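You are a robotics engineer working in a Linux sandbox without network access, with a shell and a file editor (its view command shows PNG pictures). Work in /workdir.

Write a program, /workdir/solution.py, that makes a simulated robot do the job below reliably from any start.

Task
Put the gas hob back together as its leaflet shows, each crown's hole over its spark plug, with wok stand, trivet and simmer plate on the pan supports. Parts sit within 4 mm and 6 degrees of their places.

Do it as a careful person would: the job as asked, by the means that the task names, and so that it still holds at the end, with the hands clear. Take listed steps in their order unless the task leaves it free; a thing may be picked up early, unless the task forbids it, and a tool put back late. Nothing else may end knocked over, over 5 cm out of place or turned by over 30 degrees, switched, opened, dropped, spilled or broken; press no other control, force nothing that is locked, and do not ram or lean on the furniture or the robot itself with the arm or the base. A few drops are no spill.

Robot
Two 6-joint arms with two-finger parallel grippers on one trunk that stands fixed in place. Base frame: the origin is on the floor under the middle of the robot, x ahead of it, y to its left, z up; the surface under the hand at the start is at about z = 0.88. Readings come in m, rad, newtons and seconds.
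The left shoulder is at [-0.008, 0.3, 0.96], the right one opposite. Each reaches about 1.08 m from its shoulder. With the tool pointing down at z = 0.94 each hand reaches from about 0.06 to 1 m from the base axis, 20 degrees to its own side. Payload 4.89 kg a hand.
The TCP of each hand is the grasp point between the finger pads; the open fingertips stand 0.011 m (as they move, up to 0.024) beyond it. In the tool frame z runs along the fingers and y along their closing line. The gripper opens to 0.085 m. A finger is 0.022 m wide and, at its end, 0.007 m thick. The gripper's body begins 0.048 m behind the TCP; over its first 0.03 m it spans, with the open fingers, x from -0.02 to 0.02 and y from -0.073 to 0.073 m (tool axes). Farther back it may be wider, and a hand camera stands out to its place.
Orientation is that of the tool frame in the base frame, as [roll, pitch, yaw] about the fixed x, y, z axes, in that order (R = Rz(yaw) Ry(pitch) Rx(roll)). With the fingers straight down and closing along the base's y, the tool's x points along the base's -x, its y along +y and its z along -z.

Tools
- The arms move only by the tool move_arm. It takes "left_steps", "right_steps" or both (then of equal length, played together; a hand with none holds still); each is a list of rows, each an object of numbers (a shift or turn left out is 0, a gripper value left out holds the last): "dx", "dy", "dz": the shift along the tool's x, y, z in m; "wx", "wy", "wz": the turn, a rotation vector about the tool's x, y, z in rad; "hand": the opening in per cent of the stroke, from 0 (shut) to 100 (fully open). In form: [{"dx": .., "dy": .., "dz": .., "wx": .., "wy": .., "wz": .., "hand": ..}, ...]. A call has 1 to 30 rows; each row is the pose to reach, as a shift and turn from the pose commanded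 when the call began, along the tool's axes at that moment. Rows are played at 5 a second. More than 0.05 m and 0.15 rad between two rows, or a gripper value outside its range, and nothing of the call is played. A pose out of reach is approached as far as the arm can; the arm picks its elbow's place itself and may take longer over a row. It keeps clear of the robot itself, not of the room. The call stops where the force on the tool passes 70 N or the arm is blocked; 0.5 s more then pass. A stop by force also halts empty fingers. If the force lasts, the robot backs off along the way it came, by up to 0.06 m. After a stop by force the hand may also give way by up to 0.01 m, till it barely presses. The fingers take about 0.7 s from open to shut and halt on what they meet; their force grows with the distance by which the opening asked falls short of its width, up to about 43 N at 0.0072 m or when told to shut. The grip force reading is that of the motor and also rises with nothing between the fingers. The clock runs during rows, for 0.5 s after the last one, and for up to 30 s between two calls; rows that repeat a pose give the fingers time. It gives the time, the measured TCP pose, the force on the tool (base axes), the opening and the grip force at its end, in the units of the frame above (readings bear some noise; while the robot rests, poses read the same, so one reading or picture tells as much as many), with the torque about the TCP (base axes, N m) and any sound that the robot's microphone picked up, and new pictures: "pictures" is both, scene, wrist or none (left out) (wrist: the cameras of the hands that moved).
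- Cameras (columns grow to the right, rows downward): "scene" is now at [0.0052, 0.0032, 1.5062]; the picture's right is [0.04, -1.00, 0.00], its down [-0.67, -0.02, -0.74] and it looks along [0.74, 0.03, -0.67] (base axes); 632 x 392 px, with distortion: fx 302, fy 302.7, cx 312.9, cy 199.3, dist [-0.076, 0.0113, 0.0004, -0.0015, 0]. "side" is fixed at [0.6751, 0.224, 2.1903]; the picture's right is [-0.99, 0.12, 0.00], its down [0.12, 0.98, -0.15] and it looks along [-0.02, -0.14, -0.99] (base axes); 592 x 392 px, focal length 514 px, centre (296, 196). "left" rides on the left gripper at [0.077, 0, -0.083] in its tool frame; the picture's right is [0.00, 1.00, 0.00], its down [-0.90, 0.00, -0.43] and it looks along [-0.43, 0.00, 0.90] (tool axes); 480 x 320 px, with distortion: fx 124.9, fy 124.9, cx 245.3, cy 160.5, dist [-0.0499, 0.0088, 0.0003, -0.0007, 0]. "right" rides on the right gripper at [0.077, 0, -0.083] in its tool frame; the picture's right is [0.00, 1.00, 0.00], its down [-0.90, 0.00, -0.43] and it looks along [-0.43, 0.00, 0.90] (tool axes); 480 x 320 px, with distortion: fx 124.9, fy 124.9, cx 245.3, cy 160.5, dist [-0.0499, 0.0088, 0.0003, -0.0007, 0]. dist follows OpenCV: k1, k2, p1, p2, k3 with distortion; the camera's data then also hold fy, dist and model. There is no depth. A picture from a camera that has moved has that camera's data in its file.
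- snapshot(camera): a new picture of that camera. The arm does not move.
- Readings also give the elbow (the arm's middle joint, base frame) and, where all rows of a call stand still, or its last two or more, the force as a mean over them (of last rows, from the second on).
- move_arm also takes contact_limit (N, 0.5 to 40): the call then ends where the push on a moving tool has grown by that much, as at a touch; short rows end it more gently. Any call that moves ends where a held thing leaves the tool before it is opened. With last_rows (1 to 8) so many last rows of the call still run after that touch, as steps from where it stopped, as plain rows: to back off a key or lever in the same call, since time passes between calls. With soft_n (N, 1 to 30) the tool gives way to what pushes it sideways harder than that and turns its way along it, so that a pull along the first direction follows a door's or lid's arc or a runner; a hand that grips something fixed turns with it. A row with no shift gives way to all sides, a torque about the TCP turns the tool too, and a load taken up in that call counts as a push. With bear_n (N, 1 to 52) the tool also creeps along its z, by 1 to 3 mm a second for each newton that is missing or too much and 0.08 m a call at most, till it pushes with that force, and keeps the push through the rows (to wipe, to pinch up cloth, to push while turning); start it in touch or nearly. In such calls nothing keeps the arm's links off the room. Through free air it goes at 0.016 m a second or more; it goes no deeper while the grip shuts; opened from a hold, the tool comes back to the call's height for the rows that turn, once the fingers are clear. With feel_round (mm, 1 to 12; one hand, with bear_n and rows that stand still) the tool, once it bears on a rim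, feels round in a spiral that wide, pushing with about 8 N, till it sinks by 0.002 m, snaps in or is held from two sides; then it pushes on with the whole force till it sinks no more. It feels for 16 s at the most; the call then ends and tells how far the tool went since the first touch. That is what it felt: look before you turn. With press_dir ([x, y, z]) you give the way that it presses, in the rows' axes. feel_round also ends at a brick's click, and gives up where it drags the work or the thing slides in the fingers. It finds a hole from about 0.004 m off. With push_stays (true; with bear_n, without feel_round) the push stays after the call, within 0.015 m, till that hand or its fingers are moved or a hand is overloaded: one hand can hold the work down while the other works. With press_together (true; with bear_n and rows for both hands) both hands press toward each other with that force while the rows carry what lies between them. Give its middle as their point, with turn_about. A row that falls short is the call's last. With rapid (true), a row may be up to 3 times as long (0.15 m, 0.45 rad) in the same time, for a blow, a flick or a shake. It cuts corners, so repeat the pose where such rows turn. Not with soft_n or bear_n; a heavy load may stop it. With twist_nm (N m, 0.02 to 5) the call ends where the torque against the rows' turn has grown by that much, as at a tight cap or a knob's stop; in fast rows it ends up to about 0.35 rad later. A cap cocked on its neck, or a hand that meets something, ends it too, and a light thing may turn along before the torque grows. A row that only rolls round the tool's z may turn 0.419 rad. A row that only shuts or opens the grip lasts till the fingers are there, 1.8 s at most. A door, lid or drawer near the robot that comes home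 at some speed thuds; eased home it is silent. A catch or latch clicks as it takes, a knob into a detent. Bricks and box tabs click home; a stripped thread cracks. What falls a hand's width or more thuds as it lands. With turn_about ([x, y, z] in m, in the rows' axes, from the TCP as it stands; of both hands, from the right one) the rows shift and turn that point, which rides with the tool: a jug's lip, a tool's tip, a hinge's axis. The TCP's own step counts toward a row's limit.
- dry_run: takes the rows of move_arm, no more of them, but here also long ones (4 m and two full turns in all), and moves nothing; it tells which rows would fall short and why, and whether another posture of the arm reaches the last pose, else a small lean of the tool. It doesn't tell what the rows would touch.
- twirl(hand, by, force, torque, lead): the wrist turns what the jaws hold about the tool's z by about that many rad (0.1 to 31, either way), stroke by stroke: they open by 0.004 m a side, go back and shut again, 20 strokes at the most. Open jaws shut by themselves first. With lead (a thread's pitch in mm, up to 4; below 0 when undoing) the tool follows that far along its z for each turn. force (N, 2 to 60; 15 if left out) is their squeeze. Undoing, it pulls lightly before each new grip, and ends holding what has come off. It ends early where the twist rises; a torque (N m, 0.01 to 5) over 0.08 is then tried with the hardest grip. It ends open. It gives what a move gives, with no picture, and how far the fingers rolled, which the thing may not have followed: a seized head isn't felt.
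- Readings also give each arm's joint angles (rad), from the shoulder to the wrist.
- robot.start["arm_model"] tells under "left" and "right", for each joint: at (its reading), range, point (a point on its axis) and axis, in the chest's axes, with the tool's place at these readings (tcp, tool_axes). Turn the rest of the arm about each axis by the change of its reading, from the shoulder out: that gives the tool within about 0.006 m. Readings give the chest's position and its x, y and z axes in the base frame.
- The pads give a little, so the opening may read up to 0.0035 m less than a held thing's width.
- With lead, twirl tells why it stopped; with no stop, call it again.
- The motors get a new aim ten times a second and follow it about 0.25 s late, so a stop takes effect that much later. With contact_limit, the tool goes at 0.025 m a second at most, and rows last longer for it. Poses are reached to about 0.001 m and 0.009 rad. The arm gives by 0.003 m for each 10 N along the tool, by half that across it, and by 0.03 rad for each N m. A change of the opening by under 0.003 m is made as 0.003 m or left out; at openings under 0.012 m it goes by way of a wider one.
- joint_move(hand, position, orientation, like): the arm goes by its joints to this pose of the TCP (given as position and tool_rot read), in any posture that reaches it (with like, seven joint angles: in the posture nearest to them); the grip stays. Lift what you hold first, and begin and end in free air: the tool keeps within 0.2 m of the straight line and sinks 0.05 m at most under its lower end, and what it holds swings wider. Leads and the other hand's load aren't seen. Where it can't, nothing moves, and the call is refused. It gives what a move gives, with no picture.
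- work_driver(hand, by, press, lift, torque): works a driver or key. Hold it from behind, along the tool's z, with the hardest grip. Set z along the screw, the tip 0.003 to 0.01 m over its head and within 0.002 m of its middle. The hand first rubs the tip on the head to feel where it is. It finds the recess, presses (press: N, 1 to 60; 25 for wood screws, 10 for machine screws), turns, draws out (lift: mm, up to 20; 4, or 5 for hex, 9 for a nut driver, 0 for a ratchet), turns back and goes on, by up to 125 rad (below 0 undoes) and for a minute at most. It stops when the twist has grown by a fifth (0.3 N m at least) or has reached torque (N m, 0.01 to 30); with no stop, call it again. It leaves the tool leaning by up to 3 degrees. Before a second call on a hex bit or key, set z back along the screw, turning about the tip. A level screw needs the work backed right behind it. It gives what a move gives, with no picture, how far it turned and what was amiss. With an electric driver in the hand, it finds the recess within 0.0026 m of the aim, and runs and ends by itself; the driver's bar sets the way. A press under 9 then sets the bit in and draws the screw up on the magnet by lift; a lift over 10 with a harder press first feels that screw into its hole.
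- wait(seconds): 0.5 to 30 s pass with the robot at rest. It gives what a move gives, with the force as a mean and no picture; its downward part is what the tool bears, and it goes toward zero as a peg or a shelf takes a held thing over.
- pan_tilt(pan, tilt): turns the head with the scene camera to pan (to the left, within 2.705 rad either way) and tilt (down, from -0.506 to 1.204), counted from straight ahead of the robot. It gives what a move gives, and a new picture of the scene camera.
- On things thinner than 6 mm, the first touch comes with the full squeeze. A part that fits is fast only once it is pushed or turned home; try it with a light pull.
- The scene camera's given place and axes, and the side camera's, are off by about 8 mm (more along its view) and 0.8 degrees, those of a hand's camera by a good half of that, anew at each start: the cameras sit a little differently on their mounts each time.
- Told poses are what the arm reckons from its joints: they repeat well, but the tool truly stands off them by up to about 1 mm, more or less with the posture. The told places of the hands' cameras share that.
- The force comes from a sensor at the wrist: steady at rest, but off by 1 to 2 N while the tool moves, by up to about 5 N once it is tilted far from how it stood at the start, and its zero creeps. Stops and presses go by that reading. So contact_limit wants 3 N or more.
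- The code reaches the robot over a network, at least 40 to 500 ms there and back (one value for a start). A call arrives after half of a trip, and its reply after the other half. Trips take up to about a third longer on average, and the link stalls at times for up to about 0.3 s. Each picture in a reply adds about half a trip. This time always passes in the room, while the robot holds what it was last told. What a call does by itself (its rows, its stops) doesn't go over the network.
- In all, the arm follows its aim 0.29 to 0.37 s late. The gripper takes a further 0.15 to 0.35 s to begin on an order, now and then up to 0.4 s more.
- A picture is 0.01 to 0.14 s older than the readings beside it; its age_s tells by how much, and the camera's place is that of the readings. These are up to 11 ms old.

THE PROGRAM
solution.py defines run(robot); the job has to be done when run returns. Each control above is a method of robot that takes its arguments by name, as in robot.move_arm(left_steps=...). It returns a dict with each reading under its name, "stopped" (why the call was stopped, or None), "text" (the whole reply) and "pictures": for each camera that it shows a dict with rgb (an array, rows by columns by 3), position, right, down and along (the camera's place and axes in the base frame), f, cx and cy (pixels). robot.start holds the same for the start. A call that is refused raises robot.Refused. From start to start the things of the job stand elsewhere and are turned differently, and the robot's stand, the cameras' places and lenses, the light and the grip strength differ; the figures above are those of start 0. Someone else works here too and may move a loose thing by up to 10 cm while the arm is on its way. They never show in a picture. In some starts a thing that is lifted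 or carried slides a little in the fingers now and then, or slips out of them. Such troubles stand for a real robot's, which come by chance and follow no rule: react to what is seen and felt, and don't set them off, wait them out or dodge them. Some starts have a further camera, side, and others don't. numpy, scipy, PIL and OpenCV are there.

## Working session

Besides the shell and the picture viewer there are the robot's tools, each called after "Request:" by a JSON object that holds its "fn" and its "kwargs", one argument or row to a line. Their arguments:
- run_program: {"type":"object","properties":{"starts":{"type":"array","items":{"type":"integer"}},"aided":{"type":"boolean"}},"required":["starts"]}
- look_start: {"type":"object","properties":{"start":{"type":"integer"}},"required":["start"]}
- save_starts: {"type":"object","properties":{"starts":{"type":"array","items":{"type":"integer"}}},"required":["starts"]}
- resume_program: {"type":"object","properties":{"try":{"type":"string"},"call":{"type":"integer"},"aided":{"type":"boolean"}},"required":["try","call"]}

Start 0 reads:
time: 0.0
left_position: [0.378, 0.0871, 1.2928]
left_tool_rot: [-3.142, 0.0, 3.14]
left_ft_force: [0.0, 0.0, 0.0]
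left_ft_torque: [0.0, 0.0, 0.0]
left_grip_width: 0.0852
left_finger_force: 0.0
left_joint angles: [0.513, -0.051, 0.0, 1.229, 1.178, 1.571, 0.511]
left_elbow: [0.0381, 0.4239, 1.384]
right_position: [0.3482, -0.1703, 1.2858]
right_tool_rot: [3.138, 0.0, -3.14]
right_ft_force: [0.0, 0.0, 0.0]
right_ft_torque: [0.0, 0.0, 0.0]
right_grip_width: 0.0852
right_finger_force: 0.0
right_joint angles: [0.353, -0.246, 0.0, 1.408, 1.164, 1.567, 0.353]
right_elbow: [-0.0398, -0.4488, 1.3718]
chest position: [0.0001, -0.0001, 0.9599]
chest axes: [[1.0, 0.0, 0.0], [0.0, 1.0, 0.0], [0.0, 0.0, 1.0]]
head pan, tilt: [0.035, 0.735]
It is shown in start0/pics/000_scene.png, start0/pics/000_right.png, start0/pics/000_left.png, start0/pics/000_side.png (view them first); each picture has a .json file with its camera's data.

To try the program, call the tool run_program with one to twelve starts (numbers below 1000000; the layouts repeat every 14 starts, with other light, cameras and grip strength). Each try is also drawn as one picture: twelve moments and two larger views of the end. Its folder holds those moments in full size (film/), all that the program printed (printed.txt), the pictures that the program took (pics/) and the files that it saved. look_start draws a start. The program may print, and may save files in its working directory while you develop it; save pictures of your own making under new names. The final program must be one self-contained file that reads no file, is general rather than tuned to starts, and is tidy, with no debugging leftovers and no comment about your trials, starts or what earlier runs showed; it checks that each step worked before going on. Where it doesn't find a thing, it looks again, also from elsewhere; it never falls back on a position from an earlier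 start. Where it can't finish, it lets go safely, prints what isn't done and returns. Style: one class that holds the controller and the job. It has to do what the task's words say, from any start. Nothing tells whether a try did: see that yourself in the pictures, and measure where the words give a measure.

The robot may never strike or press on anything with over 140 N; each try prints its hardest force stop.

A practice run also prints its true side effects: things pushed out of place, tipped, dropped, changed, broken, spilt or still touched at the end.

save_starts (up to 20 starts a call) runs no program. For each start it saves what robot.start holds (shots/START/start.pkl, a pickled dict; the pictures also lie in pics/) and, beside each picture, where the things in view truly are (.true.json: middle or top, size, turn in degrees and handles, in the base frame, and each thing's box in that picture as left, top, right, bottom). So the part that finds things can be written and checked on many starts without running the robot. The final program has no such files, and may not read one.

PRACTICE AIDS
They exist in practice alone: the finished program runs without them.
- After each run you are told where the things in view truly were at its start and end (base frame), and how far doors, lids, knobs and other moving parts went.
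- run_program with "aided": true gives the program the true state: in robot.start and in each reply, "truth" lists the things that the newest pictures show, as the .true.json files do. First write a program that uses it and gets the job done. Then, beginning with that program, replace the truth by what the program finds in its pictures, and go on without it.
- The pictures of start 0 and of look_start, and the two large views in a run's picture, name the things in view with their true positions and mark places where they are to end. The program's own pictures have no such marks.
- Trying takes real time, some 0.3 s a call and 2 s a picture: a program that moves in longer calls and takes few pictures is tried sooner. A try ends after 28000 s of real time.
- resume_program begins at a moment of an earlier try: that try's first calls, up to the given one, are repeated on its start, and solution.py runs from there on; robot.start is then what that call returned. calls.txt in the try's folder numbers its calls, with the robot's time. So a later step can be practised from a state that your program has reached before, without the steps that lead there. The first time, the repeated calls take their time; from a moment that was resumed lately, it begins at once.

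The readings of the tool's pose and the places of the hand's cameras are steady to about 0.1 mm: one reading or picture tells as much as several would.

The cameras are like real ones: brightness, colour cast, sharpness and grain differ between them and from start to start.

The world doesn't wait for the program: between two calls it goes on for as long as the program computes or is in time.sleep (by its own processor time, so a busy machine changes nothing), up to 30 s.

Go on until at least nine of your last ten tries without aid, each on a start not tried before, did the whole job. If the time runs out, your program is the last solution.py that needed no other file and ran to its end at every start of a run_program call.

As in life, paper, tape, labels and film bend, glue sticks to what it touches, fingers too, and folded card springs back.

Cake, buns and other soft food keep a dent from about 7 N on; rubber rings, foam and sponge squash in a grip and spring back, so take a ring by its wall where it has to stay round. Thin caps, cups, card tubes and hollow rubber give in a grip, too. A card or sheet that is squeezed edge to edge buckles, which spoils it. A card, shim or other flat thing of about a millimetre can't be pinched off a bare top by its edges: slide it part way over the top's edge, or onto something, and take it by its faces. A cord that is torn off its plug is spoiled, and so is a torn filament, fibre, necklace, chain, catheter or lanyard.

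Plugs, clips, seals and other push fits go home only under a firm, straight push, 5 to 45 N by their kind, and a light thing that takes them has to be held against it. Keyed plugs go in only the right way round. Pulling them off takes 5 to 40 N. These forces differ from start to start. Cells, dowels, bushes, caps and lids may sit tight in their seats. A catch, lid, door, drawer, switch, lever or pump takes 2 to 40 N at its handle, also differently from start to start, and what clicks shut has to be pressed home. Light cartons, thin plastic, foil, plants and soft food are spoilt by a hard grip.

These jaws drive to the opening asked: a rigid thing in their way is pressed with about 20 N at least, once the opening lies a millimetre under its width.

```bash
cd /workdir; ls -laR . | head -60; cat start0/pics/*.json; nproc; free -g; python3 -c "import cv2, scipy, numpy; print(cv2.__version__, scipy.__version__, numpy.__version__)"
```

```text
.:
total 16
drwxr-xr-x  4 agent agent 4096 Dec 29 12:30 .
drwxr-xr-x 22 root  root  4096 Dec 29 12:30 ..
drwxr-xr-x  2 agent agent 4096 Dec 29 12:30 pics
drwxr-xr-x  3 agent agent 4096 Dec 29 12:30 start0

./pics:
total 8
drwxr-xr-x 2 agent agent 4096 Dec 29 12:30 .
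drwxr-xr-x 4 agent agent 4096 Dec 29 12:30 ..

./start0:
total 12
drwxr-xr-x 3 agent agent 4096 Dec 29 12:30 .
drwxr-xr-x 4 agent agent 4096 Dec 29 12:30 ..
drwxr-xr-x 2 agent agent 4096 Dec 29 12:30 pics

./start0/pics:
total 1208
drwxr-xr-x 2 agent agent   4096 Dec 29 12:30 .
drwxr-xr-x 3 agent agent   4096 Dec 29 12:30 ..
-rw-r--r-- 1 agent agent    275 Jan  1  1970 000_left.json
-rw-r--r-- 1 agent agent 246599 Jan  1  1970 000_left.png
-rw-r--r-- 1 agent agent    275 Jan  1  1970 000_right.json
-rw-r--r-- 1 agent agent 222566 Jan  1  1970 000_right.png
-rw-r--r-- 1 agent agent    275 Jan  1  1970 000_scene.json
-rw-r--r-- 1 agent agent 343945 Jan  1  1970 000_scene.png
-rw-r--r-- 1 agent agent    197 Jan  1  1970 000_side.json
-rw-r--r-- 1 agent agent 392420 Jan  1  1970 000_side.png
{"position": [0.3016, 0.0867, 1.3755], "right": [0.0015, 1.0, 0.0006], "down": [0.9027, -0.0016, 0.4303], "along": [0.4303, -0.0001, -0.9027], "f": 124.9, "cx": 245.3, "cy": 160.5, "fy": 124.9, "dist": [-0.0499, 0.0088, 0.0003, -0.0007, 0], "model": "radial", "age_s": 0.098}{"position": [0.2703, -0.1714, 1.3695], "right": [-0.0011, 1.0, 0.0038], "down": [0.9027, -0.0006, 0.4302], "along": [0.4302, 0.0038, -0.9027], "f": 124.9, "cx": 245.3, "cy": 160.5, "fy": 124.9, "dist": [-0.0499, 0.0088, 0.0003, -0.0007, 0], "model": "radial", "age_s": 0.08}{"position": [0.0052, 0.0032, 1.5062], "right": [0.0355, -0.9994, 0.0], "down": [-0.6701, -0.0238, -0.7419], "along": [0.7414, 0.0263, -0.6705], "f": 302.0, "cx": 312.9, "cy": 199.3, "fy": 302.7, "dist": [-0.076, 0.0113, 0.0004, -0.0015, 0], "model": "radial", "age_s": 0.11}{"position": [0.6751, 0.224, 2.1903], "right": [-0.9925, 0.1226, 0.0], "down": [0.1213, 0.9819, -0.1458], "along": [-0.0179, -0.1447, -0.9893], "f": 513.9, "cx": 296.0, "cy": 196.0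, "age_s": 0.082}2
               total        used        free      shared  buff/cache   available
Mem:               3           0           3           0           0           3
Swap:              0           0           0
4.12.0 1.16.1 2.3.5
```

View /workdir/start0/pics/000_scene.png

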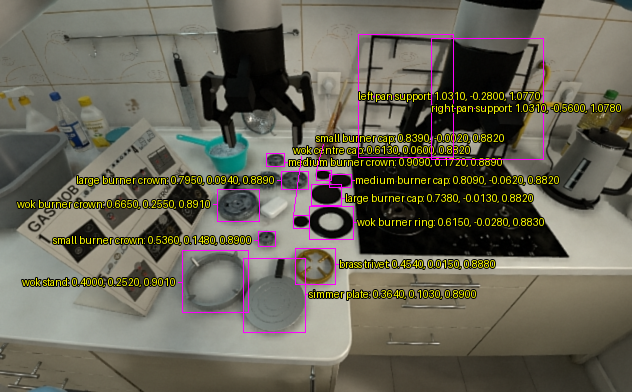

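View /workdir/start0/pics/000_right.png

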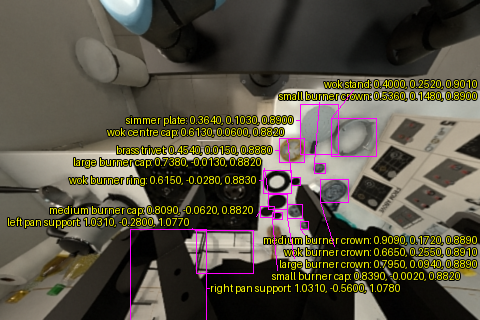

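View /workdir/start0/pics/000_left.png

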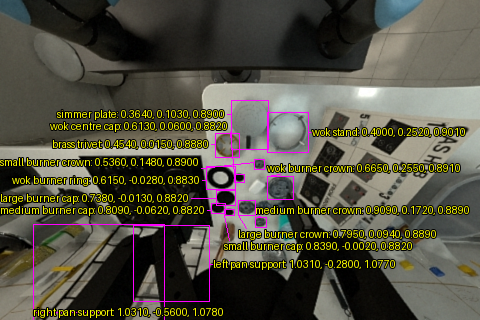

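View /workdir/start0/pics/000_side.png

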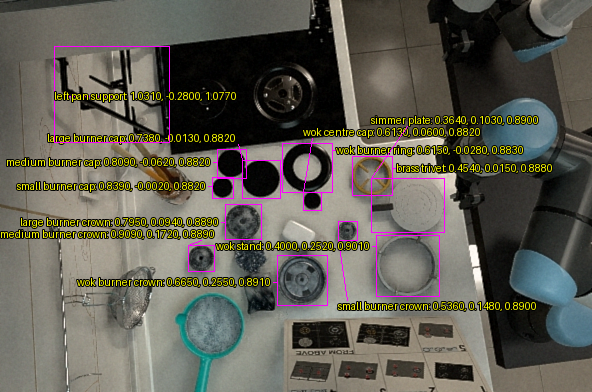

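Request:
{"fn": "save_starts", "kwargs": {
  "starts": [0,1,2,3,4,5,6,7,8,9,10,11,12,13]
}}

```text
shots/0: start.pkl, pics/000_scene.true.json, pics/000_right.true.json, pics/000_left.true.json, pics/000_side.true.json
shots/1: start.pkl, pics/000_scene.true.json, pics/000_right.true.json, pics/000_left.true.json, pics/000_side.true.json
shots/2: start.pkl, pics/000_scene.true.json, pics/000_right.true.json, pics/000_left.true.json, pics/000_side.true.json
shots/3: start.pkl, pics/000_scene.true.json, pics/000_right.true.json, pics/000_left.true.json, pics/000_side.true.json
shots/4: start.pkl, pics/000_scene.true.json, pics/000_right.true.json, pics/000_left.true.json, pics/000_side.true.json
shots/5: start.pkl, pics/000_scene.true.json, pics/000_right.true.json, pics/000_left.true.json, pics/000_side.true.json
shots/6: start.pkl, pics/000_scene.true.json, pics/000_right.true.json, pics/000_left.true.json, pics/000_side.true.json
shots/7: start.pkl, pics/000_scene.true.json, pics/000_right.true.json, pics/000_left.true.json, pics/000_side.true.json
shots/8: start.pkl, pics/000_scene.true.json, pics/000_right.true.json, pics/000_left.true.json, pics/000_side.true.json
shots/9: start.pkl, pics/000_scene.true.json, pics/000_right.true.json, pics/000_left.true.json, pics/000_side.true.json
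shots/10: start.pkl, pics/000_scene.true.json, pics/000_right.true.json, pics/000_left.true.json, pics/000_side.true.json
shots/11: start.pkl, pics/000_scene.true.json, pics/000_right.true.json, pics/000_left.true.json, pics/000_side.true.json
shots/12: start.pkl, pics/000_scene.true.json, pics/000_right.true.json, pics/000_left.true.json, pics/000_side.true.json
shots/13: start.pkl, pics/000_scene.true.json, pics/000_right.true.json, pics/000_left.true.json, pics/000_side.true.json
```

```bash
cd /workdir; ls -la shots/0 shots/0/pics; cat shots/0/pics/000_scene.true.json; echo; python3 -c "
import pickle,pprint
d=pickle.load(open('shots/0/start.pkl','rb'))
for k,v in d.items():
    if k=='pictures':
        for c,p in v.items():
            print(c,{kk:(vv.shape if kk=='rgb' else vv) for kk,vv in p.items()})
    else: print(k,repr(v))
"
```

```text
shots/0:
total 2324
drwxr-xr-x  3 agent agent    4096 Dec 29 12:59 .
drwxr-xr-x 16 agent agent    4096 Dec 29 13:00 ..
drwxr-xr-x  2 agent agent    4096 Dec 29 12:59 pics
-rw-r--r--  1 agent agent 2366456 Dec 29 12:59 start.pkl

shots/0/pics:
total 1172
drwxr-xr-x 2 agent agent   4096 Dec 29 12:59 .
drwxr-xr-x 3 agent agent   4096 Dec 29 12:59 ..
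-rw-r--r-- 1 agent agent    275 Jan  1  1970 000_left.json
-rw-r--r-- 1 agent agent 234852 Jan  1  1970 000_left.png
-rw-r--r-- 1 agent agent   2494 Jan  1  1970 000_left.true.json
-rw-r--r-- 1 agent agent    275 Jan  1  1970 000_right.json
-rw-r--r-- 1 agent agent 200291 Jan  1  1970 000_right.png
-rw-r--r-- 1 agent agent   2495 Jan  1  1970 000_right.true.json
-rw-r--r-- 1 agent agent    275 Jan  1  1970 000_scene.json
-rw-r--r-- 1 agent agent 328065 Jan  1  1970 000_scene.png
-rw-r--r-- 1 agent agent   2493 Jan  1  1970 000_scene.true.json
-rw-r--r-- 1 agent agent    197 Jan  1  1970 000_side.json
-rw-r--r-- 1 agent agent 385638 Jan  1  1970 000_side.png
-rw-r--r-- 1 agent agent   2464 Jan  1  1970 000_side.true.json
{"time_s": 0.0, "things": [{"name": "medium burner crown", "centre": [0.909, 0.172, 0.889], "size": [0.065, 0.065, 0.018], "yaw": 86.0, "tilt": 0, "foot_top_z": [0.88, 0.898], "box": [266, 153, 284, 166]}, {"name": "medium burner cap", "centre": [0.809, -0.062, 0.882], "size": [0.074, 0.074, 0.005], "yaw": -90.0, "tilt": 0, "foot_top_z": [0.88, 0.885], "box": [329, 174, 351, 187]}, {"name": "wok burner crown", "centre": [0.665, 0.255, 0.891], "size": [0.124, 0.124, 0.022], "yaw": -98.0, "tilt": 0, "foot_top_z": [0.88, 0.902], "box": [217, 189, 259, 221]}, {"name": "wok centre cap", "centre": [0.613, 0.06, 0.882], "size": [0.046, 0.046, 0.005], "yaw": -90.0, "tilt": 0, "foot_top_z": [0.88, 0.885], "box": [293, 215, 309, 228]}, {"name": "wok burner ring", "centre": [0.615, -0.028, 0.883], "size": [0.13, 0.13, 0.006], "yaw": -90.0, "tilt": 0, "foot_top_z": [0.88, 0.886], "box": [309, 206, 353, 239]}, {"name": "large burner crown", "centre": [0.795, 0.094, 0.889], "size": [0.089, 0.089, 0.018], "yaw": -153.0, "tilt": 0, "foot_top_z": [0.88, 0.898], "box": [281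, 171, 308, 189]}, {"name": "large burner cap", "centre": [0.738, -0.013, 0.882], "size": [0.099, 0.099, 0.005], "yaw": -90.0, "tilt": 0, "foot_top_z": [0.88, 0.885], "box": [311, 184, 341, 205]}, {"name": "small burner crown", "centre": [0.536, 0.148, 0.89], "size": [0.047, 0.047, 0.02], "yaw": -10.0, "tilt": 0, "foot_top_z": [0.88, 0.9], "box": [258, 231, 275, 246]}, {"name": "small burner cap", "centre": [0.839, -0.002, 0.882], "size": [0.054, 0.054, 0.005], "yaw": -90.0, "tilt": 0, "foot_top_z": [0.88, 0.885], "box": [316, 170, 331, 180]}, {"name": "left pan support", "centre": [1.031, -0.28, 1.077], "size": [0.277, 0.402, 0.046], "yaw": -89.0, "tilt": 104, "foot_top_z": [0.872, 1.281], "box": [358, 34, 453, 157]}, {"name": "right pan support", "centre": [1.031, -0.56, 1.078], "size": [0.277, 0.402, 0.046], "yaw": -90.0, "tilt": 104, "foot_top_z": [0.875, 1.281], "box": [431, 38, 543, 159]}, {"name": "wok stand", "centre": [0.4, 0.252, 0.901], "size": [0.153, 0.153, 0.042], "yaw": -77.0, "tilt": 0, "foot_top_z": [0.88, 0.922], "box": [182, 250, 248, 312]}, {"name": "brass trivet", "centre": [0.454, 0.015, 0.888], "size": [0.101, 0.101, 0.016], "yaw": -93.0, "tilt": 0, "foot_top_z": [0.88, 0.896], "box": [295, 248, 335, 284]}, {"name": "simmer plate", "centre": [0.364, 0.103, 0.89], "size": [0.158, 0.158, 0.02], "yaw": 133.0, "tilt": 0, "foot_top_z": [0.88, 0.899], "box": [243, 258, 305, 332]}]}
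stopped None
text 'time: 0.0\nleft_position: [0.378, 0.0871, 1.2928]\nleft_tool_rot: [-3.142, 0.0, 3.14]\nleft_ft_force: [0.0, 0.0, 0.0]\nleft_ft_torque: [0.0, 0.0, 0.0]\nleft_grip_width: 0.0852\nleft_finger_force: 0.0\nleft_joint angles: [0.513, -0.051, 0.0, 1.229, 1.178, 1.571, 0.511]\nleft_elbow: [0.0381, 0.4239, 1.384]\nright_position: [0.3482, -0.1703, 1.2858]\nright_tool_rot: [3.138, 0.0, -3.14]\nright_ft_force: [0.0, 0.0, 0.0]\nright_ft_torque: [0.0, 0.0, 0.0]\nright_grip_width: 0.0852\nright_finger_force: 0.0\nright_joint angles: [0.353, -0.246, 0.0, 1.408, 1.164, 1.567, 0.353]\nright_elbow: [-0.0398, -0.4488, 1.3718]\nchest position: [0.0001, -0.0001, 0.9599]\nchest axes: [[1.0, 0.0, 0.0], [0.0, 1.0, 0.0], [0.0, 0.0, 1.0]]\nhead pan, tilt: [0.035, 0.735]'
time 0.0
left_position [0.378, 0.0871, 1.2928]
left_tool_rot [-3.142, 0.0, 3.14]
left_ft_force [0.0, 0.0, 0.0]
left_ft_torque [0.0, 0.0, 0.0]
left_grip_width 0.0852
left_finger_force 0.0
left_joint angles [0.513, -0.051, 0.0, 1.229, 1.178, 1.571, 0.511]
left_elbow [0.0381, 0.4239, 1.384]
right_position [0.3482, -0.1703, 1.2858]
right_tool_rot [3.138, 0.0, -3.14]
right_ft_force [0.0, 0.0, 0.0]
right_ft_torque [0.0, 0.0, 0.0]
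right_grip_width 0.0852
right_finger_force 0.0
right_joint angles [0.353, -0.246, 0.0, 1.408, 1.164, 1.567, 0.353]
right_elbow [-0.0398, -0.4488, 1.3718]
chest position [0.0001, -0.0001, 0.9599]
chest axes [[1.0, 0.0, 0.0], [0.0, 1.0, 0.0], [0.0, 0.0, 1.0]]
head pan, tilt [0.035, 0.735]
scene {'position': array([0.0052, 0.0032, 1.5062]), 'right': array([ 0.0355, -0.9994,  0.    ]), 'down': array([-0.6701, -0.0238, -0.7419]), 'along': array([ 0.7414,  0.0263, -0.6705]), 'f': 302.0, 'cx': 312.9, 'cy': 199.3, 'fy': 302.7, 'dist': array([-0.076 ,  0.0113,  0.0004, -0.0015,  0.    ]), 'model': 'radial', 'age_s': 0.11, 'rgb': (392, 632, 3)}
right {'position': array([ 0.2703, -0.1714,  1.3695]), 'right': array([-0.0011,  1.    ,  0.0038]), 'down': array([ 9.027e-01, -6.000e-04,  4.302e-01]), 'along': array([ 0.4302,  0.0038, -0.9027]), 'f': 124.9, 'cx': 245.3, 'cy': 160.5, 'fy': 124.9, 'dist': array([-0.0499,  0.0088,  0.0003, -0.0007,  0.    ]), 'model': 'radial', 'age_s': 0.08, 'rgb': (320, 480, 3)}
left {'position': array([0.3016, 0.0867, 1.3755]), 'right': array([1.5e-03, 1.0e+00, 6.0e-04]), 'down': array([ 0.9027, -0.0016,  0.4303]), 'along': array([ 4.303e-01, -1.000e-04, -9.027e-01]), 'f': 124.9, 'cx': 245.3, 'cy': 160.5, 'fy': 124.9, 'dist': array([-0.0499,  0.0088,  0.0003, -0.0007,  0.    ]), 'model': 'radial', 'age_s': 0.098, 'rgb': (320, 480, 3)}
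side {'position': array([0.6751, 0.224 , 2.1903]), 'right': array([-0.9925,  0.1226,  0.    ]), 'down': array([ 0.1213,  0.9819, -0.1458]), 'along': array([-0.0179, -0.1447, -0.9893]), 'f': 513.9, 'cx': 296.0, 'cy': 196.0, 'age_s': 0.082, 'rgb': (392, 592, 3)}
arm_model {'left': {'at': [0.51278, -0.05079, 0.0, 1.22784, 1.17722, 1.5708, 0.51191], 'range': [[-2.96706, 2.96706], [-1.65806, 1.95477], [0.0, 0.0], [0.03491, 2.86234], [-1.15192, 4.76475], [-2.96706, 2.96706], [-3.05433, 3.05433]], 'point': [[0.06, 0.42, 0.0], [-0.0077, 0.2998, 0.0], [-0.0077, 0.2998, 0.0], [0.0377, 0.4245, 0.4245], [0.3532, 0.2469, 0.5748], [0.2909, 0.1362, 0.5748], [0.378, 0.0871, 0.4749]], 'axis': [[0.0, 0.0, -1.0], [0.4907, 0.8713, 0.0], [0.0, 0.0, 0.0], [0.4907, 0.8713, 0.0], [-0.4907, -0.8713, 0.0], [0.8713, -0.4907, 0.0002], [-0.0002, 0.0001, 1.0]], 'slides': [False, False, False, False, False, False, False], 'tcp': [0.378, 0.0871, 0.3328], 'tool_axes': [[-1.0, 0.001, -0.0002], [0.001, 1.0, -0.0001], [0.0002, -0.0001, -1.0]]}, 'right': {'at': [0.35308, -0.24609, 0.0, 1.40918, 1.16431, 1.568, 0.35168], 'range': [[-2.96706, 2.96706], [-1.65806, 1.95477], [0.0, 0.0], [0.03491, 2.86234], [-1.15192, 4.76475], [-2.96706, 2.96706], [-3.05433, 3.05433]], 'point': [[0.06, -0.42, 0.0], [0.0123, -0.2905, 0.0], [0.0123, -0.2905, 0.0], [-0.0395, -0.4492, 0.4122], [0.2981, -0.3248, 0.5676], [0.2542, -0.2056, 0.5676], [0.3481, -0.1707, 0.4677]], 'axis': [[0.0, 0.0, 1.0], [-0.3458, 0.9383, 0.0], [0.0, 0.0, 0.0], [-0.3458, 0.9383, 0.0], [0.3458, -0.9383, 0.0], [-0.9383, -0.3458, -0.0012], [0.0001, 0.0031, -1.0]], 'slides': [False, False, False, False, False, False, False], 'tcp': [0.3481, -0.1703, 0.3257], 'tool_axes': [[-1.0, -0.0014, -0.0001], [-0.0014, 1.0, 0.0031], [0.0001, 0.0031, -1.0]]}}
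```

```bash
cd /workdir; mkdir -p v; python3 -c "
from PIL import Image
import numpy as np
for c in ['scene','side']:
  for k in range(0,14,4):
    ims=[Image.open(f'shots/{s}/pics/000_{c}.png') for s in range(k,min(14,k+4))]
    w,h=ims[0].size
    M=Image.new('RGB',(2*w,2*h))
    for i,im in enumerate(ims): M.paste(im,((i%2)*w,(i//2)*h))
    M=M.resize((int(2*w*1.4),int(2*h*1.4)),Image.LANCZOS)
    M.save(f'v/{c}_{k}.png')
im=Image.open('shots/0/pics/000_scene.png'); im.resize((632*3,392*3),Image.LANCZOS).save('v/s0.png')
im=Image.open('shots/0/pics/000_side.png'); im.resize((592*3,392*3),Image.LANCZOS).save('v/s0side.png')
"
```

```text
(no output)
```

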